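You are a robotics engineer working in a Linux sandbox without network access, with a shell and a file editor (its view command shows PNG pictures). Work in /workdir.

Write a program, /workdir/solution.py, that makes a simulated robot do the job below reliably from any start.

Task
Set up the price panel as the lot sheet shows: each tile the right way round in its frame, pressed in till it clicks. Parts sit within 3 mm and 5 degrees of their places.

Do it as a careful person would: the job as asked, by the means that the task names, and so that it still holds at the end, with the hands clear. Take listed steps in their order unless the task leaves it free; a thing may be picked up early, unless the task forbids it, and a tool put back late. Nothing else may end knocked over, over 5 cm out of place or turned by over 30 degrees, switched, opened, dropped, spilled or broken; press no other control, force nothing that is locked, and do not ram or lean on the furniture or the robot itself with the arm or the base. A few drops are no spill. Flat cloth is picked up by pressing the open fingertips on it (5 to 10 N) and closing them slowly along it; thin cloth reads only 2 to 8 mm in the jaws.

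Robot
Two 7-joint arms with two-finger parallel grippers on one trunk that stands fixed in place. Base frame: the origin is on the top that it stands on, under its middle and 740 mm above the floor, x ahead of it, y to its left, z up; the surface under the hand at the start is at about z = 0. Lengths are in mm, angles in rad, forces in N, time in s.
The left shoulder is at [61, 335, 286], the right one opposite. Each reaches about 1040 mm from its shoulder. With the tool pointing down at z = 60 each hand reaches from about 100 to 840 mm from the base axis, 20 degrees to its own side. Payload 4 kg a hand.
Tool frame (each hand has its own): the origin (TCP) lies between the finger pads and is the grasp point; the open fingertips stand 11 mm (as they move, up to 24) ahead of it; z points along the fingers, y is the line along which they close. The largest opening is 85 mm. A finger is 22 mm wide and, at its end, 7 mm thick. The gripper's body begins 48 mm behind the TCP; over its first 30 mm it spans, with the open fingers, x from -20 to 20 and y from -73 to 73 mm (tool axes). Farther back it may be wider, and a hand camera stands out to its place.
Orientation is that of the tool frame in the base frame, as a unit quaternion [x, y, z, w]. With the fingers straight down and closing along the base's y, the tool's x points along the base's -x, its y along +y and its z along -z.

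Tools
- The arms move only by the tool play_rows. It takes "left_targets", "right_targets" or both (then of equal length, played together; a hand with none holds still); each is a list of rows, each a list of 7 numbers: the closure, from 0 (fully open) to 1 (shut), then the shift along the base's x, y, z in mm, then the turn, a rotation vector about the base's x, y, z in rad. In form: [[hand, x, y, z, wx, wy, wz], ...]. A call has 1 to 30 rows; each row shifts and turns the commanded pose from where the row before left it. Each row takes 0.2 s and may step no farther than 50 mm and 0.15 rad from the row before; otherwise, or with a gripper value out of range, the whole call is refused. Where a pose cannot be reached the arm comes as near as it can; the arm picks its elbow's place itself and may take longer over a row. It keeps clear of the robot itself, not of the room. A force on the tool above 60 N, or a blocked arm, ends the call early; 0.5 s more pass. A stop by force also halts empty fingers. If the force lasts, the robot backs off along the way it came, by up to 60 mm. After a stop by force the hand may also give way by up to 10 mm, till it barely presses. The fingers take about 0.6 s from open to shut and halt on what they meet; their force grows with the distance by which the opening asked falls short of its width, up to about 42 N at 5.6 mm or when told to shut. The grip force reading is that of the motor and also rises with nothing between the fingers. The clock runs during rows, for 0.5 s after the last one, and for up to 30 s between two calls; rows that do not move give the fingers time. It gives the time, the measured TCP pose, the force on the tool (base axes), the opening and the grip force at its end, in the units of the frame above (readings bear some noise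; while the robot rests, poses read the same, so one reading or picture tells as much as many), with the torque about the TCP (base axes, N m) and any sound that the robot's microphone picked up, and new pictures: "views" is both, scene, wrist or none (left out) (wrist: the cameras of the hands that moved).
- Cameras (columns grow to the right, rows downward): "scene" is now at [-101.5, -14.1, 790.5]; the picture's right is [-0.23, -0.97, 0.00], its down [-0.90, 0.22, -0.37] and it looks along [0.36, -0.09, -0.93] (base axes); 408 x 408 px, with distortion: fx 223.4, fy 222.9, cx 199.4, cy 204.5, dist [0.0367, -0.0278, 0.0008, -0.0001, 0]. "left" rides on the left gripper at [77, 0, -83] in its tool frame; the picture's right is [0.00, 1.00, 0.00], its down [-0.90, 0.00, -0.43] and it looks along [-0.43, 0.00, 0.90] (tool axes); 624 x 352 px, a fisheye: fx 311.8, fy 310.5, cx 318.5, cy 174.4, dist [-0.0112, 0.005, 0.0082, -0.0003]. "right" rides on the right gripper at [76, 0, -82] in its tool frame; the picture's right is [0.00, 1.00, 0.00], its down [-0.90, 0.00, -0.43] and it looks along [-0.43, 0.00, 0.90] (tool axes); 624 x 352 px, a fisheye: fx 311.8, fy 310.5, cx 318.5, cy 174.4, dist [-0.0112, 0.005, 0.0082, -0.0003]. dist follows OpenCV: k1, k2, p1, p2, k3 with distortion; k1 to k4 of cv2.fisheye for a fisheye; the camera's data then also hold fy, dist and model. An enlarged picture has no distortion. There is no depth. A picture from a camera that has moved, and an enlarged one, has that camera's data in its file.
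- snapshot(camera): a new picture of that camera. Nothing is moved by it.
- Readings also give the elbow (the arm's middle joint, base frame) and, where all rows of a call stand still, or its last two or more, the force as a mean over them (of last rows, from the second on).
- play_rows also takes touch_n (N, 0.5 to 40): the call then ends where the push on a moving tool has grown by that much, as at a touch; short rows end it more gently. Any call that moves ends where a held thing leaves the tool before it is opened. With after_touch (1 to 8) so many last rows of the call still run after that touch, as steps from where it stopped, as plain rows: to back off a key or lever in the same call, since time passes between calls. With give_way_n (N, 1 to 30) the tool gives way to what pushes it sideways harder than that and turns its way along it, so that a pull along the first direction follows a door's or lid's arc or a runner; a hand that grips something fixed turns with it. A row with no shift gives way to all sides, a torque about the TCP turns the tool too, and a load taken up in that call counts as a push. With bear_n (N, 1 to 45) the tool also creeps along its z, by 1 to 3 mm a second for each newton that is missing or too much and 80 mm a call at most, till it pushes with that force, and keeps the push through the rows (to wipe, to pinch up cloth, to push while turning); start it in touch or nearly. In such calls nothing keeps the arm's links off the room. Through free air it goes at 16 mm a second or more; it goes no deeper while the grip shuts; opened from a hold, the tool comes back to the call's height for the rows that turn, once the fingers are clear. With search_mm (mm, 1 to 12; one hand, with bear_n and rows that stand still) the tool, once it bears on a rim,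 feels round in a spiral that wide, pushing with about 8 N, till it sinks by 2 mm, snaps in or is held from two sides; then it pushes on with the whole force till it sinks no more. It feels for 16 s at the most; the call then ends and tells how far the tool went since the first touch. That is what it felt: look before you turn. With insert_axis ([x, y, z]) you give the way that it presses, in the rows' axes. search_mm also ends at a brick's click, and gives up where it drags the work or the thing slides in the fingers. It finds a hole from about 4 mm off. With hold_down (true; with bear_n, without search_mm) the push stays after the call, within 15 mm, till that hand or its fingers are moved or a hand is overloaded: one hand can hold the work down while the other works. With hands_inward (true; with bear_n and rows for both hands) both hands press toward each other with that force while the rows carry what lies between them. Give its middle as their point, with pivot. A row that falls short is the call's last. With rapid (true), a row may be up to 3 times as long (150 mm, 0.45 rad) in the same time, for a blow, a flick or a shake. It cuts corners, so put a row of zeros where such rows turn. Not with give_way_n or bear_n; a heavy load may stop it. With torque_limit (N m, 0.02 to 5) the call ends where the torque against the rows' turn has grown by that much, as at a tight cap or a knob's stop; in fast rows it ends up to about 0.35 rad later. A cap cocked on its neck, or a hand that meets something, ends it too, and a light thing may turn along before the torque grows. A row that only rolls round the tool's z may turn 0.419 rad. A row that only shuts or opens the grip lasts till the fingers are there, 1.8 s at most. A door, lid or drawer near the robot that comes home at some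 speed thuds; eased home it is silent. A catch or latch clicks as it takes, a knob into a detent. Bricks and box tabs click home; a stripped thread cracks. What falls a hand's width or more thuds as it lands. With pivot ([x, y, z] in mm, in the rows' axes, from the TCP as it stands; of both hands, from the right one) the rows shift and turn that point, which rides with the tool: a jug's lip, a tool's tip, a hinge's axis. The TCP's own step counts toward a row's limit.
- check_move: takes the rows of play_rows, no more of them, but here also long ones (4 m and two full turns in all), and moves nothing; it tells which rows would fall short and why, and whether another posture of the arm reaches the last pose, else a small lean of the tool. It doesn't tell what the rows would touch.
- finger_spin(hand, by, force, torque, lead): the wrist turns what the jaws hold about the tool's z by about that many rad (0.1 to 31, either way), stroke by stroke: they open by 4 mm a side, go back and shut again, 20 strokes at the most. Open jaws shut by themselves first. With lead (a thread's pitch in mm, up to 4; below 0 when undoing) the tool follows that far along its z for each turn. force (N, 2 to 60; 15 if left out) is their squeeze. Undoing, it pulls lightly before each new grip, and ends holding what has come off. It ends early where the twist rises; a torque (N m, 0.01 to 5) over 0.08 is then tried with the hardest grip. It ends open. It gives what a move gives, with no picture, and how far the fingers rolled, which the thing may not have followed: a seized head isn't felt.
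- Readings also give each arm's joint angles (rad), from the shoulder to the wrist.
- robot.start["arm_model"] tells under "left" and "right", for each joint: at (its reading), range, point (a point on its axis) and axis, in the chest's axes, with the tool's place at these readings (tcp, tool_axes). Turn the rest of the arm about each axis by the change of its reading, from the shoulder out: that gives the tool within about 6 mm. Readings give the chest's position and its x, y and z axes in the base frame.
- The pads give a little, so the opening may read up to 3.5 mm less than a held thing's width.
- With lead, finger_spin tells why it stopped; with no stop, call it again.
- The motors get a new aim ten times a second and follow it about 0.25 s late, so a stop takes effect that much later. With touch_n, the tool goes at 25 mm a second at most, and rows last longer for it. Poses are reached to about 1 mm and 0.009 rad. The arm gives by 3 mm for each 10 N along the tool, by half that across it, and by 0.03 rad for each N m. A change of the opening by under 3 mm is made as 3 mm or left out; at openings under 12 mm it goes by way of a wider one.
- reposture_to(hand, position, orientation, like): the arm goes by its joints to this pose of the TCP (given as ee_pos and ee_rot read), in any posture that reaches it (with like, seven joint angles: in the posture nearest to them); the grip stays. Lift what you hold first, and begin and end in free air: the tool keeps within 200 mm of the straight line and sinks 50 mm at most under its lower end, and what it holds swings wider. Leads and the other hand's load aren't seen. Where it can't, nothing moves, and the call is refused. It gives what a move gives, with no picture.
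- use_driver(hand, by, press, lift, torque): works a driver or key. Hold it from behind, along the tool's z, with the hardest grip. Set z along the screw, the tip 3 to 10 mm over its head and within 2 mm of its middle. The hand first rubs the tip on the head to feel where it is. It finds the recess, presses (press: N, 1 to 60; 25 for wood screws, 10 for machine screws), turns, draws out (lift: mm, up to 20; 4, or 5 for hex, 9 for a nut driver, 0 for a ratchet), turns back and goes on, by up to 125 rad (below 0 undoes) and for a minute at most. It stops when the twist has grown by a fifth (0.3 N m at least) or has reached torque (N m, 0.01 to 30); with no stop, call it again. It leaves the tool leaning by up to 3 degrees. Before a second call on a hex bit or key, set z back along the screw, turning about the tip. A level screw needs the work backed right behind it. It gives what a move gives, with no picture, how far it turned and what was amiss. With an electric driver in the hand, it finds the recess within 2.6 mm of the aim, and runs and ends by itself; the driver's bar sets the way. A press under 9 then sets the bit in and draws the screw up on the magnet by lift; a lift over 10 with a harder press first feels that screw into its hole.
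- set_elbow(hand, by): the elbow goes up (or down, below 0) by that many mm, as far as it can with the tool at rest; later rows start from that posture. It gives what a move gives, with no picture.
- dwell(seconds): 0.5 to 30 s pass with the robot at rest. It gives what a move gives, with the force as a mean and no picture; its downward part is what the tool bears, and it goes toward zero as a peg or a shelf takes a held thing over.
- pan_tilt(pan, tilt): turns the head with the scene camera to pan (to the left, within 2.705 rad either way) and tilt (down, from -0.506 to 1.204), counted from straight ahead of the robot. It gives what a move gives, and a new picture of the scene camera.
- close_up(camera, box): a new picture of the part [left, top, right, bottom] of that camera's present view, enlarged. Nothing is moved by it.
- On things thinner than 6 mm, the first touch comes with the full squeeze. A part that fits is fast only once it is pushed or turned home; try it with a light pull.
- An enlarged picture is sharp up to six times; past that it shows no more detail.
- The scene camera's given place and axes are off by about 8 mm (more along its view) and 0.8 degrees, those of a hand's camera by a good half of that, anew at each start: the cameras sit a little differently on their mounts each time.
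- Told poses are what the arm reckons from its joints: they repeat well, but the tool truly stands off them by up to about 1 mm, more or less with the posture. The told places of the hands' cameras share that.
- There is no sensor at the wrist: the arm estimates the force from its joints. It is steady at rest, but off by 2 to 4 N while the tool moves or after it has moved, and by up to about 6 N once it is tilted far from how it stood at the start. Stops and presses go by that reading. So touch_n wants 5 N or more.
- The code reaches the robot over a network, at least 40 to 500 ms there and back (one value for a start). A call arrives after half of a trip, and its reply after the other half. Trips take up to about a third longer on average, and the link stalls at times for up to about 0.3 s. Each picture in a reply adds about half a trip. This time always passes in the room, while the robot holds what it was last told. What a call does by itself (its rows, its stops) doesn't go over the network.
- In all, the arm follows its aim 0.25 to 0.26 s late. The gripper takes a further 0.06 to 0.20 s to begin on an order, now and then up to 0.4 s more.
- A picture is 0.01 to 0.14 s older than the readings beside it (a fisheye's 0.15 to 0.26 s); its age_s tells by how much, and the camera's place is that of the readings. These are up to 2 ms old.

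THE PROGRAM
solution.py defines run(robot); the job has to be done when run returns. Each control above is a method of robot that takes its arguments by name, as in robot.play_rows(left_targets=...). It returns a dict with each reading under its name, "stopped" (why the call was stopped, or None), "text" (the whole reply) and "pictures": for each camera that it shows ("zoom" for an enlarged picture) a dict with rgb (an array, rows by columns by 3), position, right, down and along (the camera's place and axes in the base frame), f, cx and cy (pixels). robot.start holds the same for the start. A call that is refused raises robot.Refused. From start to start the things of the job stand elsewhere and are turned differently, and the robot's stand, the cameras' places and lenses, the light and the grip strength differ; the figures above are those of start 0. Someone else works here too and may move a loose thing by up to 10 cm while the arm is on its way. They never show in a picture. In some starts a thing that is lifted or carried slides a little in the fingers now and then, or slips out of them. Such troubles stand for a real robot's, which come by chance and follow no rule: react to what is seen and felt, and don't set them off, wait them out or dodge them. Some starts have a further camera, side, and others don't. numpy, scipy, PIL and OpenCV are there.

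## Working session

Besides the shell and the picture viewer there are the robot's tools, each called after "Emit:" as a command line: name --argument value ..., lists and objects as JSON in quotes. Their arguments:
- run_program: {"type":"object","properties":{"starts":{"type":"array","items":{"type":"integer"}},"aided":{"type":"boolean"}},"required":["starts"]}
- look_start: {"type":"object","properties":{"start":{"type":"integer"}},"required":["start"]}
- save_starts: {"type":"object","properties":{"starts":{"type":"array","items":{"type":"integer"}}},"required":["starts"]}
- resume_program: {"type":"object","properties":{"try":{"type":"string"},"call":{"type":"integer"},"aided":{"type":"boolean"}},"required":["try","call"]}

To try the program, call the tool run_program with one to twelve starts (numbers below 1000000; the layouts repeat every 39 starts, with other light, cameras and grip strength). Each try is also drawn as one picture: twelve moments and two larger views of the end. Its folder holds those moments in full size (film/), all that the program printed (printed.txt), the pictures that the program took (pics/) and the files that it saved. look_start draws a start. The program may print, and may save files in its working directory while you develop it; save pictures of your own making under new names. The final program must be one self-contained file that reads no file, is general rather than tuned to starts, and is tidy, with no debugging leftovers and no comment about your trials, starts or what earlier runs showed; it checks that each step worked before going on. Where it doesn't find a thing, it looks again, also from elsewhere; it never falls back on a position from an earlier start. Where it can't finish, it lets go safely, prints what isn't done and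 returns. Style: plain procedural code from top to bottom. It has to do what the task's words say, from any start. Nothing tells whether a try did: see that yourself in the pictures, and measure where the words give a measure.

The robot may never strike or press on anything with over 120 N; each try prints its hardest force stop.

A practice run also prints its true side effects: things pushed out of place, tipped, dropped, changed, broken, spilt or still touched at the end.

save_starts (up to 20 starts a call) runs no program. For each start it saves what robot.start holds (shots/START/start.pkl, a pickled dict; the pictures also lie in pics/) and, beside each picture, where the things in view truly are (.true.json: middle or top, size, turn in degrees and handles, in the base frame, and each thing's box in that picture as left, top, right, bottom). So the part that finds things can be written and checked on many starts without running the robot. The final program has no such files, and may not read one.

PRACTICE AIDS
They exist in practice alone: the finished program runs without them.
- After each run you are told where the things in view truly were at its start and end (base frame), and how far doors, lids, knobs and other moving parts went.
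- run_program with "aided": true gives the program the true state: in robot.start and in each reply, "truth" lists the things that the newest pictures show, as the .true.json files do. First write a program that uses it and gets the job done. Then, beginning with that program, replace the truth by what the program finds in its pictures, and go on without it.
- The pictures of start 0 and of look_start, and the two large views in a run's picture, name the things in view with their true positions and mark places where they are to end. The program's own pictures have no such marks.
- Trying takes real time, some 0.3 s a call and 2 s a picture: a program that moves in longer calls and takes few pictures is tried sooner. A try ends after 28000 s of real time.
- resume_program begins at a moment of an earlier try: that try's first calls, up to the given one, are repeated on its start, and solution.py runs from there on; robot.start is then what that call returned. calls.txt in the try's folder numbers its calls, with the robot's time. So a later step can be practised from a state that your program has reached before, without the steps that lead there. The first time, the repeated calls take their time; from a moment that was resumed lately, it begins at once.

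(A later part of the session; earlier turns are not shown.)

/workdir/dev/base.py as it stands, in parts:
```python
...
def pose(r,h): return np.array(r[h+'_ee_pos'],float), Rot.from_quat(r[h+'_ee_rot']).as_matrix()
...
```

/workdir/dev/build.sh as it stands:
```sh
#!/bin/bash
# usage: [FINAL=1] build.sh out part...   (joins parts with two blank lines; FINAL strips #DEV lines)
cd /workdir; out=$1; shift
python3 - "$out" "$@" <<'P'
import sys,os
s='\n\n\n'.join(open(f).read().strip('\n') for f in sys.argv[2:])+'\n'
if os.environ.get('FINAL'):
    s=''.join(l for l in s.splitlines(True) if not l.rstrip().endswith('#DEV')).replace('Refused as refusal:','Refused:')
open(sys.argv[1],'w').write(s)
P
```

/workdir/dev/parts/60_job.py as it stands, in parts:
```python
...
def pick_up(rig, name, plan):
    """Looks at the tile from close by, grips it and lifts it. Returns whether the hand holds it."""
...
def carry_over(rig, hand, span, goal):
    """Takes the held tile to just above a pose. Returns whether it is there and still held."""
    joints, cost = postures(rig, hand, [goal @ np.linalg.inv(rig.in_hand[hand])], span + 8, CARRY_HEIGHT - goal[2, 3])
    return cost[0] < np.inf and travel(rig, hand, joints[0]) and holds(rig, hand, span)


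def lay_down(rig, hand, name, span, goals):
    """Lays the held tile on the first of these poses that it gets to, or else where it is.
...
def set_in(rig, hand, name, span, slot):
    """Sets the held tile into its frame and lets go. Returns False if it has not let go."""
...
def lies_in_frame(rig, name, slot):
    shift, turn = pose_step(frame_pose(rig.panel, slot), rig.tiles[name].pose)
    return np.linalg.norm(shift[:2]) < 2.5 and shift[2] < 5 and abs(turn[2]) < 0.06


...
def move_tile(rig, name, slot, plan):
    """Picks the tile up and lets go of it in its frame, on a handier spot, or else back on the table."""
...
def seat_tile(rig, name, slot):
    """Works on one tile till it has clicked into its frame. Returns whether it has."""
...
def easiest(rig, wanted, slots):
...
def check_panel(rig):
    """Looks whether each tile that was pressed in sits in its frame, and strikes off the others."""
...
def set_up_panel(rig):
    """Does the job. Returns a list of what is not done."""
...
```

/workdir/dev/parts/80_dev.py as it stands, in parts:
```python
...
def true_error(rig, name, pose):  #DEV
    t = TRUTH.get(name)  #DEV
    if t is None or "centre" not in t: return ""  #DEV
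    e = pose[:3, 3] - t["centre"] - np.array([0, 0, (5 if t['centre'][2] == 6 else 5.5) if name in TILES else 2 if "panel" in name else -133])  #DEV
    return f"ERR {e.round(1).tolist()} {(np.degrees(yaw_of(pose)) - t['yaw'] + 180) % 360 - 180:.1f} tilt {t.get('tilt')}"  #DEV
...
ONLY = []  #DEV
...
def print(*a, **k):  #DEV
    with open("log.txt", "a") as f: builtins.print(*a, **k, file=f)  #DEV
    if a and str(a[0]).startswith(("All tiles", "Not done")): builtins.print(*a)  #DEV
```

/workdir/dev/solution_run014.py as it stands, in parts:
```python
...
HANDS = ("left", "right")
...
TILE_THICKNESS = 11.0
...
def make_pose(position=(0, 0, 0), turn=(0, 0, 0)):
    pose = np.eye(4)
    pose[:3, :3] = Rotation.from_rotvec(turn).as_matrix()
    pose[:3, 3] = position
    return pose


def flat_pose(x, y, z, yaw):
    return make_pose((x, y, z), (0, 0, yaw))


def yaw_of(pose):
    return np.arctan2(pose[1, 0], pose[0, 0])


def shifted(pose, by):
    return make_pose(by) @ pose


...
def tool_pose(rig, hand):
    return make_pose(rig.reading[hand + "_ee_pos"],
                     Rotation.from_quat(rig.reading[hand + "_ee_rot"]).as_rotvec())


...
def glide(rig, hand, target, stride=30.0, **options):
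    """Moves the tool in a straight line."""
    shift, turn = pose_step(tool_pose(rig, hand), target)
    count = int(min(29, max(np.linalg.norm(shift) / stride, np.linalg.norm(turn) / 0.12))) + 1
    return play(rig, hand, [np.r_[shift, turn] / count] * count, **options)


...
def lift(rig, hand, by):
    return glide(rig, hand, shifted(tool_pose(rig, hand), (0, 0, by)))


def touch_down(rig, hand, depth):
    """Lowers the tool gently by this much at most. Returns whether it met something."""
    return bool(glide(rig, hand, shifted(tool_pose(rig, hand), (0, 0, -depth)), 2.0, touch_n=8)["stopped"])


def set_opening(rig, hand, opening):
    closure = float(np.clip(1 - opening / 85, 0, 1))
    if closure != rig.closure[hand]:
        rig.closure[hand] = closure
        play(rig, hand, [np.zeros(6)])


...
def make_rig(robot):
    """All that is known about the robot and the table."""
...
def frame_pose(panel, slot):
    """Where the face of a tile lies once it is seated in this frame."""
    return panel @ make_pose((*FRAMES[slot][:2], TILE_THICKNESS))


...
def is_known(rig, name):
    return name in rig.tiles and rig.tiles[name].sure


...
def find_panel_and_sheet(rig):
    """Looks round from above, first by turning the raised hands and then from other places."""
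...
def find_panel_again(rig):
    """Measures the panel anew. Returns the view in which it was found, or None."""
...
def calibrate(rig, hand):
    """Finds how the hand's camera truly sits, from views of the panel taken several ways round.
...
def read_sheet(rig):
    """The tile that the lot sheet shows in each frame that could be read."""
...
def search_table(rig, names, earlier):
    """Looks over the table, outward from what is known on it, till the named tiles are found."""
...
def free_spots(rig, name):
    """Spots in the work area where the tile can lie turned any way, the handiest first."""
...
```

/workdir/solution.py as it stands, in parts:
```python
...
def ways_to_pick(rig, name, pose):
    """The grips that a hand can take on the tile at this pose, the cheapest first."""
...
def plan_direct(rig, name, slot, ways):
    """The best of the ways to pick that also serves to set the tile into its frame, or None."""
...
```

```bash
cd /workdir && cat dev/parts/60_job* dev/parts/80_dev*; head -20 dev/parts/90_prints.py | cut -c1-140; cat dev/odd.sh
```

```text
# ---------------------------------------------------------------- handling a tile

def lose_track(rig, name, pose):
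    """Marks a tile as having to be looked for again, round this pose."""
    rig.tiles[name] = SimpleNamespace(name=name, pose=pose, sure=None)


def holds(rig, hand, span):
    return not rig.slipped and span - 5 < gap_of(rig, hand) < span + 2


def take_hold(rig, hand, name, in_hand):
    """Records where the tile sits in the tool's frame."""
    rig.in_hand[hand] = in_hand
    rig.load[hand] = carry(in_hand, corners(*TILES[name][:2]) - [0, 0, TILE_THICKNESS])


def let_go(rig, hand, name, span):
    """Opens the fingers round a tile that rests on something, and raises the hand clear of it."""
    pose = tool_pose(rig, hand) @ rig.in_hand[hand]
    if holds(rig, hand, span):
        rig.tiles[name] = SimpleNamespace(name=name, pose=pose, sure=True)
        set_opening(rig, hand, span + 8)
    else:
        print(f"{name} has slipped out of the fingers")
        lose_track(rig, name, pose)
    rig.in_hand[hand], rig.load[hand] = None, np.zeros((0, 3))
    lift(rig, hand, 24)


def pick_up(rig, name, plan):
    """Looks at the tile from close by, grips it and lifts it. Returns whether the hand holds it."""
    hand, grip, expected = plan.hand, plan.grip, rig.tiles[name].pose
    if not go_to(rig, hand, plan.joints):
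        rig.setbacks[name, hand, grip.quarter] += 1
        return False
    set_opening(rig, hand, grip.span + 10)
    view = snapshot(rig, hand)
    note_tiles(rig, view)
    tile = locate_tile(rig, view, name, expected, 14, (-0.1, 0, 0.1))
    if tile is None or not tile.sure:
        print("  not there", tile and tile.score)  #DEV
        lose_track(rig, name, rig.tiles[name].pose if name in rig.tiles else expected)
        return False
    note_tile(rig, tile)
    shift, turn = pose_step(expected, tile.pose)
    tool = tile.pose @ grip.pose
    print(f"  seen {tile.score:.2f} off {shift.round(1)} {np.degrees(turn).round(1)} room {finger_gap(rig, name, tool[None], grip.span, grip.span + 10)[0]:.1f}", true_error(rig, name, tile.pose))  #DEV
    if (np.linalg.norm(shift) > 8 or np.linalg.norm(turn) > 0.12
            or finger_gap(rig, name, tool[None], grip.span, grip.span + 10)[0] < -1.5):
        return False
    reached = settle(rig, hand, shifted(tool, (0, 0, 12)))
    if reached:
        glide(rig, hand, tool, 4.0, touch_n=10)
        reached = tool_pose(rig, hand)[2, 3] < tool[2, 3] + 2
    if reached:
        rig.slipped = False
        set_opening(rig, hand, 0)
    print(f"  grip {reached} gap {gap_of(rig, hand)} at {pose_step(tool, tool_pose(rig, hand))[0].round(1)}")  #DEV
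    if not reached or not holds(rig, hand, grip.span):
        set_opening(rig, hand, grip.span + 10)
        lift(rig, hand, LOOK_HEIGHT)
        rig.setbacks[name, hand, grip.quarter] += 0.5
        lose_track(rig, name, tile.pose)
        return False
    take_hold(rig, hand, name, np.linalg.inv(tool_pose(rig, hand)) @ tile.pose)
    lift(rig, hand, max(20, CARRY_HEIGHT - tile.pose[2, 3]))
    if not holds(rig, hand, grip.span):
        let_go(rig, hand, name, grip.span)
    return rig.in_hand[hand] is not None


def carry_over(rig, hand, span, goal):
    """Takes the held tile to just above a pose. Returns whether it is there and still held."""
    joints, cost = postures(rig, hand, [goal @ np.linalg.inv(rig.in_hand[hand])], span + 8, CARRY_HEIGHT - goal[2, 3])
    return cost[0] < np.inf and travel(rig, hand, joints[0]) and holds(rig, hand, span)


def lay_down(rig, hand, name, span, goals):
    """Lays the held tile on the first of these poses that it gets to, or else where it is.

    Returns that pose or None.
    """
    goal = next((goal for goal in goals if holds(rig, hand, span) and carry_over(rig, hand, span, goal)), None)
    if holds(rig, hand, span):
        touch_down(rig, hand, (tool_pose(rig, hand) @ rig.in_hand[hand])[2, 3] - TILE_THICKNESS + 1.5)
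    let_go(rig, hand, name, span)
    pose = rig.tiles[name].pose
    print("  laid", goal is not None, pose[:3, 3].round(1))  #DEV
    if goal is not None and is_known(rig, name) and pose[2, 3] < TILE_THICKNESS + 4:
        rig.tiles[name].pose = at_height(pose, TILE_THICKNESS)
    else:
        lose_track(rig, name, pose)
    lift(rig, hand, 20)
    return goal


def measure_held(rig, view, name):
    """Measures how the tile sits in the fingers now. Returns whether it could."""
    tool = tool_pose(rig, view.hand)
    guess = tool @ rig.in_hand[view.hand]
    zoom = close_up(rig, view, carry(guess, corners(*TILES[name][:2])), 12)
    keep(rig, zoom)  #DEV
    fits = []
    for pitch in (0, 0.1, -0.1, 0.2, -0.2, 0.35, -0.35):
        start = match(zoom, guess @ make_pose(turn=(0, pitch, 0)), template(name), 12)[1]
        pose, agree = fit_pose(zoom, start, print_edges(name), (3, 3, 3, 0.02, 0.1, 0.03))
        fits.append((agree.mean(), pose))
        if agree.mean() > 0.8:
            break
    share, pose = max(fits, key=lambda fit: fit[0])
    print(f"  held {int(share * 500)}/{len(fits)}", *[v.round(2) for v in pose_step(np.eye(4), np.linalg.inv(guess) @ pose)], true_error(rig, name, pose))  #DEV
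    if share > 0.45:
        take_hold(rig, view.hand, name, np.linalg.inv(tool) @ pose)
    return share > 0.45


def set_in(rig, hand, name, span, slot):
    """Sets the held tile into its frame and lets go. Returns False if it has not let go."""
    for _ in range(3):
        if not carry_over(rig, hand, span, frame_pose(rig.panel, slot)):
            return False
        view = snapshot(rig, hand)
        if not measure_held(rig, view, name):
            return False
        panel = find_panel(view, rig.panel, NEARLY_ON_TABLE, {**filled_frames(rig), slot: None})
        print("  panel", panel is not None and [v.round(3) for v in pose_step(rig.panel, panel)], panel is not None and true_error(rig, "price panel", panel), STATS[4:])  #DEV
        if not note_panel(rig, panel):
            return False
        frame = at_height(frame_pose(panel, slot), frame_pose(panel, slot)[2, 3])
        shift, turn = pose_step(tool_pose(rig, hand) @ rig.in_hand[hand], frame)
        if np.linalg.norm(shift[:2]) > 6 or np.linalg.norm(turn) > 0.1:
            continue
        if not settle(rig, hand, shifted(frame, (0, 0, 7)) @ np.linalg.inv(rig.in_hand[hand]), 0.4):
            return False
        touched = touch_down(rig, hand, 12)
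        proud = (tool_pose(rig, hand) @ rig.in_hand[hand])[2, 3] - frame[2, 3]
        print(f"  set in: touched {touched} proud {proud:.1f}")  #DEV
        if proud < 5 or not holds(rig, hand, span):
            let_go(rig, hand, name, span)
            return True
        lift(rig, hand, CARRY_HEIGHT - SEATED_TOP)
    return False


def lies_in_frame(rig, name, slot):
    shift, turn = pose_step(frame_pose(rig.panel, slot), rig.tiles[name].pose)
    return np.linalg.norm(shift[:2]) < 2.5 and shift[2] < 5 and abs(turn[2]) < 0.06


def press_home(rig, name, slot):
    """Presses the tile with the closed fingertips. Returns whether it clicked in."""
    x, y, _ = frame_pose(rig.panel, slot)[:3, 3]
    choices = []
    for hand in HANDS:
        yaws = yaw_of(tool_pose(rig, hand) @ HAND_DOWN) + np.arange(12) * np.pi / 6
        tools = [flat_pose(x, y, SEATED_TOP + tip_length(0), yaw) @ HAND_DOWN for yaw in yaws]
        joints, costs = postures(rig, hand, tools, 0, 16)
        choices.append((costs.min() + 2 * (hand != rig.active), hand, joints[costs.argmin()]))
    cost, hand, joints = min(choices, key=lambda choice: choice[0])
    set_opening(rig, hand, 0)
    if cost == np.inf or not go_to(rig, hand, joints):
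        return False
    if touch_down(rig, hand, 25) and tool_pose(rig, hand)[2, 3] - tip_length(0) < SEATED_TOP + 6:
        print(f"  top {tool_pose(rig, hand)[2, 3] - tip_length(0):.1f}", end="")  #DEV
        for force in (30, 45):
            if not rig.clicked:
                play(rig, hand, [np.zeros(6)] * 9, bear_n=force)
                print(f"  bear {force}: top {tool_pose(rig, hand)[2, 3] - tip_length(0):.1f} F {rig.reading[hand + '_ft_force']}")  #DEV
        if not rig.clicked:
            play(rig, hand, [(0, 0, -0.6, 0, 0, 0)] * 5 + [np.zeros(6)] * 2)
            print(f"  push: top {tool_pose(rig, hand)[2, 3] - tip_length(0):.1f} F {rig.reading[hand + '_ft_force']}")  #DEV
    else: print("  no touch")  #DEV
    lift(rig, hand, 35)
    return rig.clicked


def drag(rig, name):
    """Slides a tile that no grip fits to a handier place, with the closed fingertips on its face."""
    pose, (width, _, _) = rig.tiles[name].pose, TILES[name]
    outline, choices = carry(pose, border_edges(*TILES[name][:2], 6.0)[0] - [0, 0, TILE_THICKNESS - 2]), []
    least = np.clip(things_gap(rig, outline, name) - 0.5, 0.5, 5)
    for bearing in np.arange(16) * np.pi / 8:
        pull = 70 * np.array([np.cos(bearing), np.sin(bearing), 0])
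        way = outline + np.linspace(0.1, 1, 10)[:, None, None] * pull
        room = np.minimum(things_gap(rig, way, name), sheet_gap(rig, way).min(1))
        if room.min() < least:
            continue
        spot = carry(pose, [[np.sign(pull @ pose[:3, 0]) * (width / 2 - 15), 0, 0]])[0]
        leans = [(yaw, tilt) for yaw in np.arange(16) * np.pi / 8 for tilt in (0, 0.5, 0.8, 1.0, 1.1)]
        tools = np.array([flat_pose(*spot, yaw) @ tool_over(0, 0, tilt, 0) for yaw, tilt in leans])
        gain = np.linalg.norm(spot + pull - rig.panel[:3, 3]) / 30 - min(room[-1], 20) / 10
        for hand in HANDS:
            joints, costs = postures(rig, hand, tools, 0, 25)
            costs += postures(rig, hand, shifted(tools, pull), 0)[1] + 2 * np.array(leans)[:, 1] + gain
            choices.append((costs.min(), hand, joints[costs.argmin()], pull))
    cost, hand, joints, pull = min(choices, key=lambda choice: choice[0], default=(np.inf, None, None, None))
    print("  drag", cost, hand, pull)  #DEV
    if cost < np.inf and go_to(rig, hand, joints):
        set_opening(rig, hand, 0)
        # A leaning hand is soft, so it may bear on the tile without a touch being felt.
        if touch_down(rig, hand, 32):
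            lift(rig, hand, -2)
        print("  force", rig.reading[hand + "_ft_force"], tool_pose(rig, hand)[:3, 3])  #DEV
        glide(rig, hand, shifted(tool_pose(rig, hand), pull), 6.0)
        print("  force", rig.reading[hand + "_ft_force"], tool_pose(rig, hand)[:3, 3])  #DEV
        pose = shifted(pose, pull)
        lift(rig, hand, 50)
    lose_track(rig, name, pose)


def move_tile(rig, name, slot, plan):
    """Picks the tile up and lets go of it in its frame, on a handier spot, or else back on the table."""
    origin, hand, span = rig.tiles[name].pose, plan.hand, plan.grip.span
    may_go_back = origin[2, 3] < TILE_THICKNESS + 2 or lies_in_frame(rig, name, slot)
    if not pick_up(rig, name, plan):
        return
    rig.clicked_in.discard(name)
    if plan.goal is None and set_in(rig, hand, name, span, slot):
        return
    goals = [goal for goal in (plan.goal, origin if may_go_back else None) if goal is not None]
    goals += [flat_pose(x, y, TILE_THICKNESS, yaw_of(origin)) for x, y, _ in free_spots(rig, name)[:3]]
    if lay_down(rig, hand, name, span, goals) is not plan.goal or plan.goal is None:
        rig.setbacks[name, hand, plan.grip.quarter] += 1
    if plan.goal is None and is_known(rig, name):
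        find_panel_again(rig)


def seat_tile(rig, name, slot):
    """Works on one tile till it has clicked into its frame. Returns whether it has."""
    rig.clicked, may_press = name in rig.clicked_in, True
    for _ in range(10):
        if not is_known(rig, name):
            find_tile_again(rig, name)
            if not is_known(rig, name):
                return False
            print("  found", rig.tiles[name].pose[:3, 3].round(1), rig.tiles[name].pose[:3, 2].round(2), true_error(rig, name, rig.tiles[name].pose))  #DEV
        if lies_in_frame(rig, name, slot) and may_press:
            if press_home(rig, name, slot):
                del rig.tiles[name]
                rig.seated[slot] = name
                rig.clicked_in.add(name)
                return True
            may_press = False
            lose_track(rig, name, rig.tiles[name].pose)
            continue
        plan = plan_move(rig, name, slot)
        print(f"{name} t={rig.reading['t']} at {rig.tiles[name].pose[:3, 3].round()}", plan and (plan.hand, plan.grip.span, plan.grip.tilt, round(plan.total, 1), plan.goal is not None and plan.goal[:2, 3].round()))  #DEV
        rig.clicked, may_press = False, True
        if plan is None:
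            drag(rig, name)
        else:
            move_tile(rig, name, slot, plan)
    return False


# ---------------------------------------------------------------- the job

def easiest(rig, wanted, slots):
    def effort(slot):
        name = wanted[slot]
        plan = is_known(rig, name) and plan_direct(rig, name, slot, ways_to_pick(rig, name, rig.tiles[name].pose))
        return plan.total if plan else np.inf

    return min(slots, key=effort)


def check_panel(rig):
    """Looks whether each tile that was pressed in sits in its frame, and strikes off the others."""
    doubtful, earlier = dict(rig.seated), []
    for _ in range(3):
        view = doubtful and look_at(rig, rig.panel, 300, earlier)
        if not view or not sees_panel(rig, view):
            continue
        for slot, name in list(doubtful.items()):
            frame = frame_pose(rig.panel, slot)
            tile = fit_tile(view, name, frame)
            print(f"   {name}:", tile and (round(tile.score, 2), pose_step(frame, tile.pose)[0][:2].round(1).tolist()), end="")  #DEV
            if tile and tile.name == name and np.linalg.norm(pose_step(frame, tile.pose)[0]) < 2.5:
                del doubtful[slot]
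        print()  #DEV
    for slot, name in doubtful.items():
        del rig.seated[slot]
        lose_track(rig, name, frame_pose(rig.panel, slot))


def set_up_panel(rig):
    """Does the job. Returns a list of what is not done."""
    if not find_panel_and_sheet(rig):
        return ["nothing is set up: the panel or the lot sheet was not found"]
    views = []
    for hand in HANDS:
        taken = calibrate(rig, hand)
        if taken is None:
            return [f"nothing is set up: the {hand} camera could not be calibrated on the panel"]
        views += taken
    wanted = read_sheet(rig)
    print("The sheet shows:", ", ".join(wanted[slot] for slot in sorted(wanted)))
    search_table(rig, wanted.values(), views)
    print("panel", true_error(rig, "price panel", rig.panel), "sheet", true_error(rig, "lot sheet", rig.sheet))  #DEV
    for name, tile in rig.tiles.items(): print("  ", name, tile.pose[:2, 3].round(), round(tile.score, 2), tile.sure, true_error(rig, name, tile.pose))  #DEV
    if ONLY: wanted = {s: n for s, n in wanted.items() if n in ONLY}  #DEV
    for _ in range(3):
        waiting = [slot for slot in wanted if slot not in rig.seated]
        if not waiting:
            break
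        while waiting:
            slot = easiest(rig, wanted, waiting)
            waiting.remove(slot)
            seat_tile(rig, wanted[slot], slot)
        check_panel(rig)
    return [f"{wanted[slot]} is not in its frame" if slot in wanted else f"frame {slot + 1} could not be read on the sheet"
            for slot in range(len(FRAMES)) if slot not in rig.seated]


def run(robot):
    rig = make_rig(robot)
    undone = set_up_panel(rig)
    print("Not done: " + "; ".join(undone) if undone else "All tiles are pressed into their frames.")
    print("t", rig.reading["t"])  #DEV
import pickle, os  #DEV
np.set_printoptions(suppress=True, linewidth=200, legacy='1.25')  #DEV
def keep(rig, view):  #DEV
    rig.kept = getattr(rig, "kept", 0) + 1  #DEV
    os.makedirs("views", exist_ok=True)  #DEV
    d = {**vars(view), "rgb": view.rgb.astype(np.uint8), "grey": None, "t": rig.reading["t"], "panel": rig.panel, "sheet": rig.sheet, "seated": dict(rig.seated), "in_hand": dict(rig.in_hand), "tools": {h: tool_pose(rig, h) for h in HANDS}, "tiles": {n: t.pose for n, t in rig.tiles.items()}}  #DEV
    d["rgb"] = cv2.imencode(".png", d["rgb"])[1]  #DEV
    pickle.dump(d, open(f"views/{rig.kept:03d}.pkl", "wb"))  #DEV
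    print(f"[v{rig.kept}]", end="")  #DEV
TRUE_NAMES = {'hake tile':'MERLUZA','sea bass tile':'LUBINA','grade tile':'EXTRA','northern zone tile':'FAO 27','central zone tile':'FAO 34','wild caught tile':'SALVAJE','line caught tile':'ANZUELO','fresh tile':'FRESCO','number one tile':'1','number two tile':'2','number three tile':'3','number five tile':'5','number seven tile':'7','number nine tile':'9','unit tile':'EUR/kg'}  #DEV
TRUTH = {}  #DEV
def spy(reply):  #DEV
    for t in reply.get("truth") or []: TRUTH[TRUE_NAMES.get(t["name"], t["name"])] = t  #DEV
    return reply  #DEV
def true_error(rig, name, pose):  #DEV
    t = TRUTH.get(name)  #DEV
    if t is None or "centre" not in t: return ""  #DEV
    e = pose[:3, 3] - t["centre"] - np.array([0, 0, (5 if t['centre'][2] == 6 else 5.5) if name in TILES else 2 if "panel" in name else -133])  #DEV
    return f"ERR {e.round(1).tolist()} {(np.degrees(yaw_of(pose)) - t['yaw'] + 180) % 360 - 180:.1f} tilt {t.get('tilt')}"  #DEV
STATS = []  #DEV
ONLY = []  #DEV
import builtins  #DEV
def print(*a, **k):  #DEV
    with open("log.txt", "a") as f: builtins.print(*a, **k, file=f)  #DEV
    if a and str(a[0]).startswith(("All tiles", "Not done")): builtins.print(*a)  #DEV
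# The print on each kind of tile and on the panel: PNG masks of the whole face.
PRINTS = {
    "MERLUZA": (
        "iVBORw0KGgoAAAANSUhEUgAAAewAAABmAgMAAAB0GEr5AAAADFBMVEUAAABVVVWqqqr////Bf2LRAAAEjUlEQVR4"
        "2u1Yu24cNxQ9XM3aShTAU0hGgBRKkSqN/Aeh8gVjQOsqRWo19h94ypRCYCStGjdaFypSpRHTpBZSp9jCMIxEgKez"
        "LI33pOA8OBxyyHXiIgBPscsZDHn4OPfBCyQkJCQkJCQkJCQk+DCXBYQEAAgcCQAPD4/mi4cLUWBPNh/J7vPDYi9r"
        "27loexaYAxByD6KYL4rF/EgPKAEUXup9kmTVtRQEe1xiq2s/A6Af274XJC8BQHe8a3R8DwD6zfWQcGbPIAOQ67VA"
        "GO9zo33cLX68G90gLfQg2wAwj+BuQc8OiV82Ps+8n4af216jE59+HO5svIOOhZcfxG0NPOIWMdz4Pp6VBut/wv15"
        "PPftZtyutuUK4rmvDdY8qDURHlDEc6+M70Pcsh+Yfm4ZzX1ucO8GuWMQz10aZ5TFrzueW3k/XJukmdeNtWcyfPe3"
        "HvdVE0AUHp+Etb0EoOPPW5NGTMcSXmKnbQiS7NzIFknKJixcdo9oQ4gRSzSekuTKHHsd2PPcsRcOg42whbKTeStw"
        "EeQOqIqR3LNeasgbTchp7iwUSmK5twGgOQAJsOxm8uHcsdjtZQ4JoLI3dTYVQsW/8mlf9h4VEmCIuwSy/lDYziQf"
        "cVeRTuWq6xLkrpqhDV9xQPKNNiCNTyKlJgHgtOOua9udZCNRC0ig9DmqxR6+nnZkw1Cnem4EuCs9Ab+Uj49DTnQg"
        "87Xq2uN1W3v+ABACYChUUMVJ7bZfYVXbOrW468gQFWHjhSHzHEDFCO7DiKFvI2W+2oD7M81dhwZ+HelRzw2PQdtD"
        "O3xLTJZ8GinzsndrauTQZ+NzzMPrZhkpc9jcxTT3bpj7FTaSucGd+7nvae6Qx/wuzH1iyEL0lpGH7mMh7gjr1ons"
        "asBdWc7F5lYj7j8W97999OjBhhmymTj4uO38SI2GffMCF/3Tcl4AkMrRLTft10wcsA1gdna+iFq38kbqn44wWbxw"
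        "JQ7IAIjF88IacuY8aeX3nOxE7Eo5hCtxMAUmglpTAU+euTpstx5FDROHaO5VKFKwpXF6sswl84FhycC6J0OJcglB"
        "NUN91TzcMWU+cKTSey9Z7eiylHEvUda95KCpbW2R5F/Ls1/Plq/1y0td6yKAnb661VTA+lqZl/suSdZNvcysr1Ut"
        "935zF+rLbVzrl+/kF+3F54AkeUM9FWMYrvx7Xnc/vtrXFewcvzWPOxcv2xMrzOqE8Fx7nOddT72rXUZ2beUVpTeh"
        "z/zcDK771nVpq4ftmb84E+KuptZNOIzMvNxeTZaCMr8/DyeBVNLRzYgDp3YJLAPAFwB/P/HdqPZJrhqFT+gcT7WW"
        "BzpvhN3oGt+YysY+yRoA7g2v/zOXl6gm9+rcFUX/7FrvRw4kN+1HBHQ+nRpULvf0tmu9dAaZ3nbl9LrVpN1Vrii6"
#!/bin/bash
# odd events of a run number
for d in /workdir/runs/$1_start*; do echo "== $(basename $d) $(tail -2 $d/log.txt | tr '\n' ' ' | cut -c1-150)"; grep -n -E "refused|panel False|not there|slipped|grip False|gap 0|None True|path \w+ None|no touch|no look|push:|off posture|left the tool|touched False|Traceback|Error|thud|blocked|force above|proud [3-9]|tilt [1-9]|  found" $d/log.txt | cut -c1-${2:-170}; done
```

```bash
cd /workdir && python3 - <<'P'
import re
p='dev/parts/60_job.py'
s=open(p).read()
old=s[s.index('def move_tile('):s.index('def seat_tile(')]
new='''def move_tile(rig, name, slot, plan):
    """Picks the tile up and lets go of it in its frame, on a handier spot, or else back on the table."""
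    origin, hand, span = rig.tiles[name].pose, plan.hand, plan.grip.span
    may_go_back = origin[2, 3] < TILE_THICKNESS + 2 or lies_in_frame(rig, name, slot)
    try:
        if not pick_up(rig, name, plan):
            return
        rig.clicked_in.discard(name)
        if plan.goal is None and set_in(rig, hand, name, span, slot):
            return
        goals = [goal for goal in (plan.goal, origin if may_go_back else None) if goal is not None]
        goals += [flat_pose(x, y, TILE_THICKNESS, yaw_of(origin)) for x, y, _ in free_spots(rig, name)[:3]]
        if lay_down(rig, hand, name, span, goals) is not plan.goal or plan.goal is None:
            rig.setbacks[name, hand, plan.grip.quarter] += 1
        if plan.goal is None and is_known(rig, name):
            find_panel_again(rig)
    finally:
        if rig.in_hand[hand] is not None:
            lay_down(rig, hand, name, span, [])


'''
s=s.replace(old,new)
old=s[s.index('def set_up_panel('):]
new='''def survey(rig):
    """Finds the panel, the sheet and the tiles. Returns the tile that is wanted in each frame."""
    if not find_panel_and_sheet(rig):
        print("The panel or the lot sheet was not found.")
        return {}
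    views = []
    for hand in HANDS:
        taken = calibrate(rig, hand)
        if taken is None:
            print(f"The {hand} camera could not be calibrated on the panel.")
            return {}
        views += taken
    wanted = read_sheet(rig)
    print("The sheet shows:", ", ".join(wanted[slot] for slot in sorted(wanted)))
    search_table(rig, wanted.values(), views)
    print("panel", true_error(rig, "price panel", rig.panel), "sheet", true_error(rig, "lot sheet", rig.sheet))  #DEV
    for name, tile in rig.tiles.items(): print("  ", name, tile.pose[:2, 3].round(), round(tile.score, 2), tile.sure, true_error(rig, name, tile.pose))  #DEV
    if ONLY: wanted = {s: n for s, n in wanted.items() if n in ONLY}  #DEV
    return wanted


def guarded(rig, step, *details):
    """Runs a step of the job. If it breaks off, a hand that is low is raised and None is returned."""
    try:
        return step(rig, *details)
    except (rig.robot.Refused, ArithmeticError, LookupError, ValueError, cv2.error) as fault:
        print(f"A step broke off: {fault!r}")
        import traceback; print(traceback.format_exc())  #DEV
    for hand in HANDS:
        if tool_pose(rig, hand)[2, 3] < 70:
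            lift(rig, hand, 50)
    return None


def run(robot):
    rig = make_rig(robot)
    wanted = guarded(rig, survey) or {}
    for _ in range(3):
        waiting = [slot for slot in wanted if slot not in rig.seated]
        if not waiting:
            break
        while waiting:
            slot = guarded(rig, easiest, wanted, waiting)
            waiting.remove(slot)
            guarded(rig, seat_tile, wanted[slot], slot)
        guarded(rig, check_panel)
    undone = [f"{wanted[slot]} is not in its frame" if slot in wanted else f"frame {slot + 1} is not filled"
              for slot in range(len(FRAMES)) if slot not in rig.seated]
    print("Not done: " + "; ".join(undone) if undone else "All tiles are pressed into their frames.")
    print("t", rig.reading["t"])  #DEV
'''
new=new.replace("slot = guarded(rig, easiest, wanted, waiting)","slot = guarded(rig, easiest, wanted, waiting) or waiting[0]")
s=s.replace(old,new)
s=s.replace('''        if not carry_over(rig, hand, span, frame_pose(rig.panel, slot)):
            return False
        view = snapshot''','''        if not carry_over(rig, hand, span, frame_pose(rig.panel, slot)):
            return False
        if test_drop(rig, hand, name, span): return False  #DEV
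        view = snapshot''')
s=s.replace('''        touched = touch_down(rig, hand, 12)
''','''        touch_down(rig, hand, 12)
''').replace('print(f"  set in: touched {touched} proud {proud:.1f}")','print(f"  set in: proud {proud:.1f}")')
open(p,'w').write(s)
p='dev/parts/80_dev.py'
s=open(p).read()
s=s.replace('import builtins  #DEV','''DROPS = [2, 5, 8]  #DEV
def test_drop(rig, hand, name, span):  #DEV
    if len(rig.seated) not in DROPS: return False  #DEV
    DROPS.remove(len(rig.seated))  #DEV
    r = np.random.default_rng(int(abs(rig.panel[0, 3]) * 10) + len(rig.seated))  #DEV
    tool = tool_pose(rig, hand)  #DEV
    target = shifted(tool, (*r.uniform(-40, 40, 2), 0))  #DEV
    target[:3, :3] = make_pose(turn=(0, 0, r.uniform(-0.5, 0.5)))[:3, :3] @ tool[:3, :3]  #DEV
    glide(rig, hand, target)  #DEV
    set_opening(rig, hand, span + 10); lift(rig, hand, 8); set_opening(rig, hand, 0); rig.slipped = True  #DEV
    print("  TEST DROP", name)  #DEV
    return True  #DEV
import builtins  #DEV''')
open(p,'w').write(s)
P
grep -n "or waiting" dev/parts/60_job.py
```

```text
334:            slot = guarded(rig, easiest, wanted, waiting) or waiting[0]
```

```bash
cd /workdir && python3 - <<'P'
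p='dev/parts/60_job.py'
s=open(p).read()
old=s[s.index('def easiest('):s.index('def check_panel(')]
new='''def seat_easiest(rig, wanted, waiting):
    """Strikes the frame whose tile is the handiest off the waiting list, and seats that tile."""
    def effort(slot):
        name = wanted[slot]
        plan = is_known(rig, name) and plan_direct(rig, name, slot, ways_to_pick(rig, name, rig.tiles[name].pose))
        return plan.total if plan else np.inf

    slot = min(waiting, key=effort)
    waiting.remove(slot)
    seat_tile(rig, wanted[slot], slot)


'''
s=s.replace(old,new)
s=s.replace('''        while waiting:
            slot = guarded(rig, easiest, wanted, waiting) or waiting[0]
            waiting.remove(slot)
            guarded(rig, seat_tile, wanted[slot], slot)
''','''        for _ in range(len(waiting)):
            guarded(rig, seat_easiest, wanted, waiting)
''')
open(p,'w').write(s)
P
dev/build.sh solution.py dev/parts/[0-9]* && python3 -c "import ast;ast.parse(open('solution.py').read())"
```

```text
(no output)
```

Emit:
run_program --starts '[8,12,13,15,16,17]' --aided true

```text
start 8: the program ran to its end; ended at 779 s after 435 calls; force stops 0; side effects: none; picture: runs/015_start8/film.png
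truly, at the start (base frame, mm): price panel middle [275.0, -110.0, 6.0], turned -90.0 degrees; hake tile middle [252.0, 129.0, 6.0], turned -98.0 degrees; grade tile middle [392.0, -286.0, 6.0], turned -66.0 degrees; northern zone tile middle [232.0, 295.0, 6.0], turned -85.0 degrees; wild caught tile middle [402.0, 129.0, 6.0], turned 150.0 degrees; line caught tile middle [340.0, 311.0, 6.0], turned 132.0 degrees; fresh tile middle [315.0, 158.0, 6.0], turned -84.0 degrees; number one tile middle [341.0, -365.0, 6.0], turned 39.0 degrees; number nine tile middle [275.0, -321.0, 6.0], turned 17.0 degrees; number five tile middle [90.0, -232.0, 6.0], turned 34.0 degrees; unit tile middle [465.0, -274.0, 6.0], turned 106.0 degrees; lot sheet middle [617.0, -21.0, 133.0], turned -92.0 degrees; sea bass tile middle [175.0, 140.0, 6.0], turned -90.0 degrees; central zone tile middle [175.0, 310.0, 6.0], turned -93.0 degrees; number three tile middle [265.0, -470.0, 6.0], turned -91.0 degrees; number seven tile middle [180.0, -390.0, 6.0], turned -88.0 degrees
truly, at the end (base frame, mm): price panel middle [275.0, -110.0, 6.0], turned -90.0 degrees; hake tile middle [343.0, -81.0, 14.0], turned -90.0 degrees; grade tile middle [343.0, -198.0, 14.0], turned -90.0 degrees; northern zone tile middle [296.0, -52.0, 14.0], turned -90.0 degrees; wild caught tile middle [296.0, -169.0, 14.0], turned -90.0 degrees; line caught tile middle [254.0, -52.0, 14.0], turned -90.0 degrees; fresh tile middle [254.0, -169.0, 14.0], turned -90.0 degrees; number one tile middle [199.0, -15.0, 14.0], turned -90.0 degrees; number two tile middle [199.0, -53.0, 14.0], turned -90.0 degrees; number nine tile middle [199.0, -105.0, 14.0], turned -90.0 degrees; number five tile middle [199.0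, -143.0, 14.0], turned -90.0 degrees; unit tile middle [199.0, -195.0, 14.0], turned -90.0 degrees; sea bass tile middle [175.0, 140.0, 6.0], turned -90.0 degrees; lot sheet middle [617.0, -21.0, 133.0], turned -92.0 degrees; number seven tile middle [180.0, -390.0, 6.0], turned -88.0 degrees
All tiles are pressed into their frames.

start 12: the program ran to its end; ended at 724 s after 437 calls; force stops 0; side effects: none; picture: runs/015_start12/film.png
truly, at the start (base frame, mm): price panel middle [365.0, -127.0, 6.0], turned -1.0 degrees; hake tile middle [302.0, 137.0, 6.0], turned -82.0 degrees; grade tile middle [441.0, -432.0, 6.0], turned -47.0 degrees; northern zone tile middle [153.0, 170.0, 6.0], turned -77.0 degrees; wild caught tile middle [546.0, 176.0, 6.0], turned -95.0 degrees; line caught tile middle [317.0, 312.0, 6.0], turned 118.0 degrees; fresh tile middle [407.0, 88.0, 6.0], turned -174.0 degrees; number one tile middle [295.0, -404.0, 6.0], turned 94.0 degrees; number two tile middle [98.0, -543.0, 6.0], turned -21.0 degrees; number nine tile middle [322.0, -339.0, 6.0], turned -72.0 degrees; number five tile middle [246.0, -318.0, 6.0], turned -113.0 degrees; unit tile middle [456.0, -322.0, 6.0], turned -141.0 degrees; lot sheet middle [683.0, -160.0, 133.0], turned -101.0 degrees; number three tile middle [315.0, -470.0, 6.0], turned -91.0 degrees; number seven tile middle [230.0, -390.0, 6.0], turned -88.0 degrees; sea bass tile middle [225.0, 140.0, 6.0], turned -90.0 degrees
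truly, at the end (base frame, mm): price panel middle [366.0, -126.0, 6.0], turned -1.0 degrees; hake tile middle [338.0, -58.0, 14.0], turned -1.0 degrees; grade tile middle [455.0, -60.0, 14.0], turned -2.0 degrees; northern zone tile middle [308.0, -104.0, 14.0], turned -1.0 degrees; wild caught tile middle [425.0, -107.0, 14.0], turned -2.0 degrees; line caught tile middle [307.0, -146.0, 14.0], turned -2.0 degrees; fresh tile middle [424.0, -149.0, 14.0], turned -1.0 degrees; number one tile middle [268.0, -200.0, 14.0], turned -1.0 degrees; number two tile middle [306.0, -201.0, 14.0], turned -2.0 degrees; number nine tile middle [358.0, -202.0, 14.0], turned -1.0 degrees; number five tile middle [396.0, -203.0, 14.0], turned -1.0 degrees; unit tile middle [448.0, -204.0, 14.0], turned -1.0 degrees; number seven tile middle [230.0, -390.0, 6.0], turned -88.0 degrees; sea bass tile middle [225.0, 140.0, 6.0], turned -90.0 degrees; lot sheet middle [683.0, -160.0, 133.0], turned -101.0 degrees; number three tile middle [315.0, -470.0, 6.0], turned -91.0 degrees
All tiles are pressed into their frames.

start 13: the program ran to its end; ended at 684 s after 401 calls; force stops 0; side effects: none; picture: runs/015_start13/film.png
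truly, at the start (base frame, mm): price panel middle [306.0, -141.0, 6.0], turned -89.0 degrees; hake tile middle [291.0, 89.0, 6.0], turned -100.0 degrees; grade tile middle [458.0, -383.0, 6.0], turned -11.0 degrees; northern zone tile middle [315.0, 323.0, 6.0], turned -99.0 degrees; wild caught tile middle [407.0, 226.0, 6.0], turned 26.0 degrees; line caught tile middle [407.0, 407.0, 6.0], turned -85.0 degrees; fresh tile middle [456.0, 108.0, 6.0], turned 37.0 degrees; number one tile middle [326.0, -404.0, 6.0], turned -104.0 degrees; number two tile middle [308.0, -537.0, 6.0], turned 55.0 degrees; number nine tile middle [314.0, -341.0, 6.0], turned 84.0 degrees; number five tile middle [249.0, -317.0, 6.0], turned -101.0 degrees; unit tile middle [494.0, -272.0, 6.0], turned 7.0 degrees; lot sheet middle [673.0, -198.0, 133.0], turned -84.0 degrees; number three tile middle [315.0, -470.0, 6.0], turned -91.0 degrees; sea bass tile middle [225.0, 140.0, 6.0], turned -90.0 degrees; number seven tile middle [230.0, -390.0, 6.0], turned -88.0 degrees
truly, at the end (base frame, mm): price panel middle [307.0, -141.0, 6.0], turned -90.0 degrees; hake tile middle [375.0, -112.0, 14.0], turned -90.0 degrees; grade tile middle [375.0, -229.0, 14.0], turned -90.0 degrees; northern zone tile middle [328.0, -83.0, 14.0], turned -90.0 degrees; wild caught tile middle [328.0, -200.0, 14.0], turned -90.0 degrees; line caught tile middle [286.0, -83.0, 14.0], turned -89.0 degrees; fresh tile middle [286.0, -200.0, 14.0], turned -90.0 degrees; number one tile middle [231.0, -45.0, 14.0], turned -90.0 degrees; number two tile middle [231.0, -83.0, 14.0], turned -90.0 degrees; number nine tile middle [231.0, -135.0, 14.0], turned -89.0 degrees; number five tile middle [231.0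, -173.0, 14.0], turned -90.0 degrees; unit tile middle [231.0, -225.0, 14.0], turned -90.0 degrees; sea bass tile middle [225.0, 140.0, 6.0], turned -90.0 degrees; number seven tile middle [230.0, -390.0, 6.0], turned -88.0 degrees; number three tile middle [315.0, -470.0, 6.0], turned -91.0 degrees; lot sheet middle [673.0, -198.0, 133.0], turned -84.0 degrees
All tiles are pressed into their frames.

start 15: the program ran to its end; ended at 1504 s after 839 calls; force stops 0; side effects: none; picture: runs/015_start15/film.png
truly, at the start (base frame, mm): price panel middle [220.0, -105.0, 6.0], turned -83.0 degrees; hake tile middle [255.0, 137.0, 6.0], turned -96.0 degrees; grade tile middle [423.0, -367.0, 6.0], turned -145.0 degrees; northern zone tile middle [244.0, 289.0, 6.0], turned -69.0 degrees; wild caught tile middle [446.0, 54.0, 6.0], turned 131.0 degrees; line caught tile middle [386.0, 323.0, 6.0], turned 146.0 degrees; fresh tile middle [365.0, 111.0, 6.0], turned -89.0 degrees; number one tile middle [348.0, -321.0, 6.0], turned 70.0 degrees; number two tile middle [157.0, -503.0, 6.0], turned 64.0 degrees; number nine tile middle [258.0, -320.0, 6.0], turned -68.0 degrees; number five tile middle [152.0, -299.0, 6.0], turned -73.0 degrees; unit tile middle [429.0, -245.0, 6.0], turned -112.0 degrees; lot sheet middle [618.0, -203.0, 133.0], turned -93.0 degrees; number three tile middle [265.0, -470.0, 6.0], turned -91.0 degrees; sea bass tile middle [175.0, 140.0, 6.0], turned -90.0 degrees; number seven tile middle [180.0, -390.0, 6.0], turned -88.0 degrees
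truly, at the end (base frame, mm): price panel middle [220.0, -105.0, 6.0], turned -82.0 degrees; hake tile middle [284.0, -67.0, 14.0], turned -83.0 degrees; grade tile middle [299.0, -183.0, 14.0], turned -82.0 degrees; northern zone tile middle [234.0, -44.0, 14.0], turned -82.0 degrees; wild caught tile middle [249.0, -160.0, 14.0], turned -82.0 degrees; line caught tile middle [192.0, -49.0, 14.0], turned -83.0 degrees; fresh tile middle [207.0, -165.0, 14.0], turned -82.0 degrees; number one tile middle [132.0, -19.0, 14.0], turned -83.0 degrees; number two tile middle [137.0, -57.0, 14.0], turned -82.0 degrees; number nine tile middle [59.0, -132.0, 6.0], turned -75.0 degrees; number five tile middle [149.0, -146.0, 14.0], turned -82.0 degrees; unit tile middle [156.0, -198.0, 14.0], turned -82.0 degrees; sea bass tile middle [175.0, 140.0, 6.0], turned -90.0 degrees; number seven tile middle [180.0, -390.0, 6.0], turned -88.0 degrees; number three tile middle [265.0, -470.0, 6.0], turned -91.0 degrees
Not done: 9 is not in its frame

start 16: the program ran to its end; ended at 868 s after 458 calls; force stops 0; side effects: none; picture: runs/015_start16/film.png
truly, at the start (base frame, mm): price panel middle [304.0, -99.0, 6.0], turned -94.0 degrees; hake tile middle [288.0, 157.0, 6.0], turned -92.0 degrees; grade tile middle [414.0, -425.0, 6.0], turned 161.0 degrees; northern zone tile middle [209.0, 397.0, 6.0], turned -7.0 degrees; wild caught tile middle [386.0, 217.0, 6.0], turned 158.0 degrees; line caught tile middle [382.0, 335.0, 6.0], turned 61.0 degrees; fresh tile middle [450.0, 84.0, 6.0], turned -16.0 degrees; number one tile middle [303.0, -404.0, 6.0], turned -84.0 degrees; number two tile middle [234.0, -476.0, 6.0], turned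 -82.0 degrees; number nine tile middle [314.0, -312.0, 6.0], turned -145.0 degrees; number five tile middle [210.0, -320.0, 6.0], turned -35.0 degrees; unit tile middle [417.0, -310.0, 6.0], turned -114.0 degrees; sea bass tile middle [225.0, 140.0, 6.0], turned -90.0 degrees; central zone tile middle [225.0, 310.0, 6.0], turned -93.0 degrees; lot sheet middle [678.0, -11.0, 133.0], turned -97.0 degrees; number three tile middle [315.0, -470.0, 6.0], turned -91.0 degrees
truly, at the end (base frame, mm): price panel middle [304.0, -100.0, 6.0], turned -93.0 degrees; hake tile middle [373.0, -75.0, 14.0], turned -93.0 degrees; grade tile middle [367.0, -192.0, 14.0], turned -93.0 degrees; northern zone tile middle [328.0, -43.0, 14.0], turned -93.0 degrees; wild caught tile middle [321.0, -160.0, 14.0], turned -93.0 degrees; line caught tile middle [286.0, -41.0, 14.0], turned -93.0 degrees; fresh tile middle [280.0, -158.0, 14.0], turned -93.0 degrees; number one tile middle [233.0, 0.0, 14.0], turned -93.0 degrees; number two tile middle [231.0, -38.0, 14.0], turned -94.0 degrees; number nine tile middle [228.0, -90.0, 14.0], turned -93.0 degrees; number five tile middle [226.0, -128.0, 14.0], turned -93.0 degrees; unit tile middle [223.0, -180.0, 14.0], turned -93.0 degrees; number seven tile middle [230.0, -390.0, 6.0], turned -88.0 degrees; sea bass tile middle [225.0, 140.0, 6.0], turned -90.0 degrees; number three tile middle [315.0, -470.0, 6.0], turned -91.0 degrees; lot sheet middle [678.0, -11.0, 133.0], turned -97.0 degrees
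All tiles are pressed into their frames.

start 17: the program ran to its end; ended at 827 s after 493 calls; force stops 0; side effects: none; picture: runs/015_start17/film.png
truly, at the start (base frame, mm): price panel middle [288.0, -162.0, 6.0], turned -84.0 degrees; hake tile middle [247.0, 131.0, 6.0], turned -90.0 degrees; grade tile middle [442.0, -430.0, 6.0], turned 6.0 degrees; northern zone tile middle [217.0, 392.0, 6.0], turned 111.0 degrees; wild caught tile middle [507.0, 71.0, 6.0], turned 66.0 degrees; line caught tile middle [428.0, 178.0, 6.0], turned -94.0 degrees; fresh tile middle [367.0, 99.0, 6.0], turned -75.0 degrees; number one tile middle [299.0, -442.0, 6.0], turned -97.0 degrees; number two tile middle [64.0, -453.0, 6.0], turned 178.0 degrees; number nine tile middle [297.0, -361.0, 6.0], turned 27.0 degrees; number five tile middle [155.0, -356.0, 6.0], turned 31.0 degrees; unit tile middle [371.0, -407.0, 6.0], turned 108.0 degrees; lot sheet middle [622.0, -289.0, 133.0], turned -94.0 degrees; sea bass tile middle [175.0, 90.0, 6.0], turned -90.0 degrees; number three tile middle [265.0, -520.0, 6.0], turned -91.0 degrees; number seven tile middle [180.0, -440.0, 6.0], turned -88.0 degrees
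truly, at the end (base frame, mm): price panel middle [289.0, -161.0, 6.0], turned -84.0 degrees; hake tile middle [354.0, -125.0, 14.0], turned -84.0 degrees; grade tile middle [366.0, -242.0, 14.0], turned -84.0 degrees; northern zone tile middle [304.0, -101.0, 14.0], turned -84.0 degrees; wild caught tile middle [316.0, -217.0, 14.0], turned -84.0 degrees; line caught tile middle [262.0, -105.0, 14.0], turned -84.0 degrees; fresh tile middle [274.0, -221.0, 14.0], turned -84.0 degrees; number one tile middle [204.0, -73.0, 14.0], turned -85.0 degrees; number two tile middle [208.0, -111.0, 14.0], turned -84.0 degrees; number nine tile middle [213.0, -163.0, 14.0], turned -84.0 degrees; number five tile middle [217.0, -201.0, 14.0], turned -84.0 degrees; unit tile middle [222.0, -252.0, 14.0], turned -84.0 degrees; sea bass tile middle [175.0, 90.0, 6.0], turned -90.0 degrees; number seven tile middle [180.0, -440.0, 6.0], turned -88.0 degrees; number three tile middle [265.0, -520.0, 6.0], turned -91.0 degrees; lot sheet middle [622.0, -289.0, 133.0], turned -94.0 degrees
All tiles are pressed into their frames.
```

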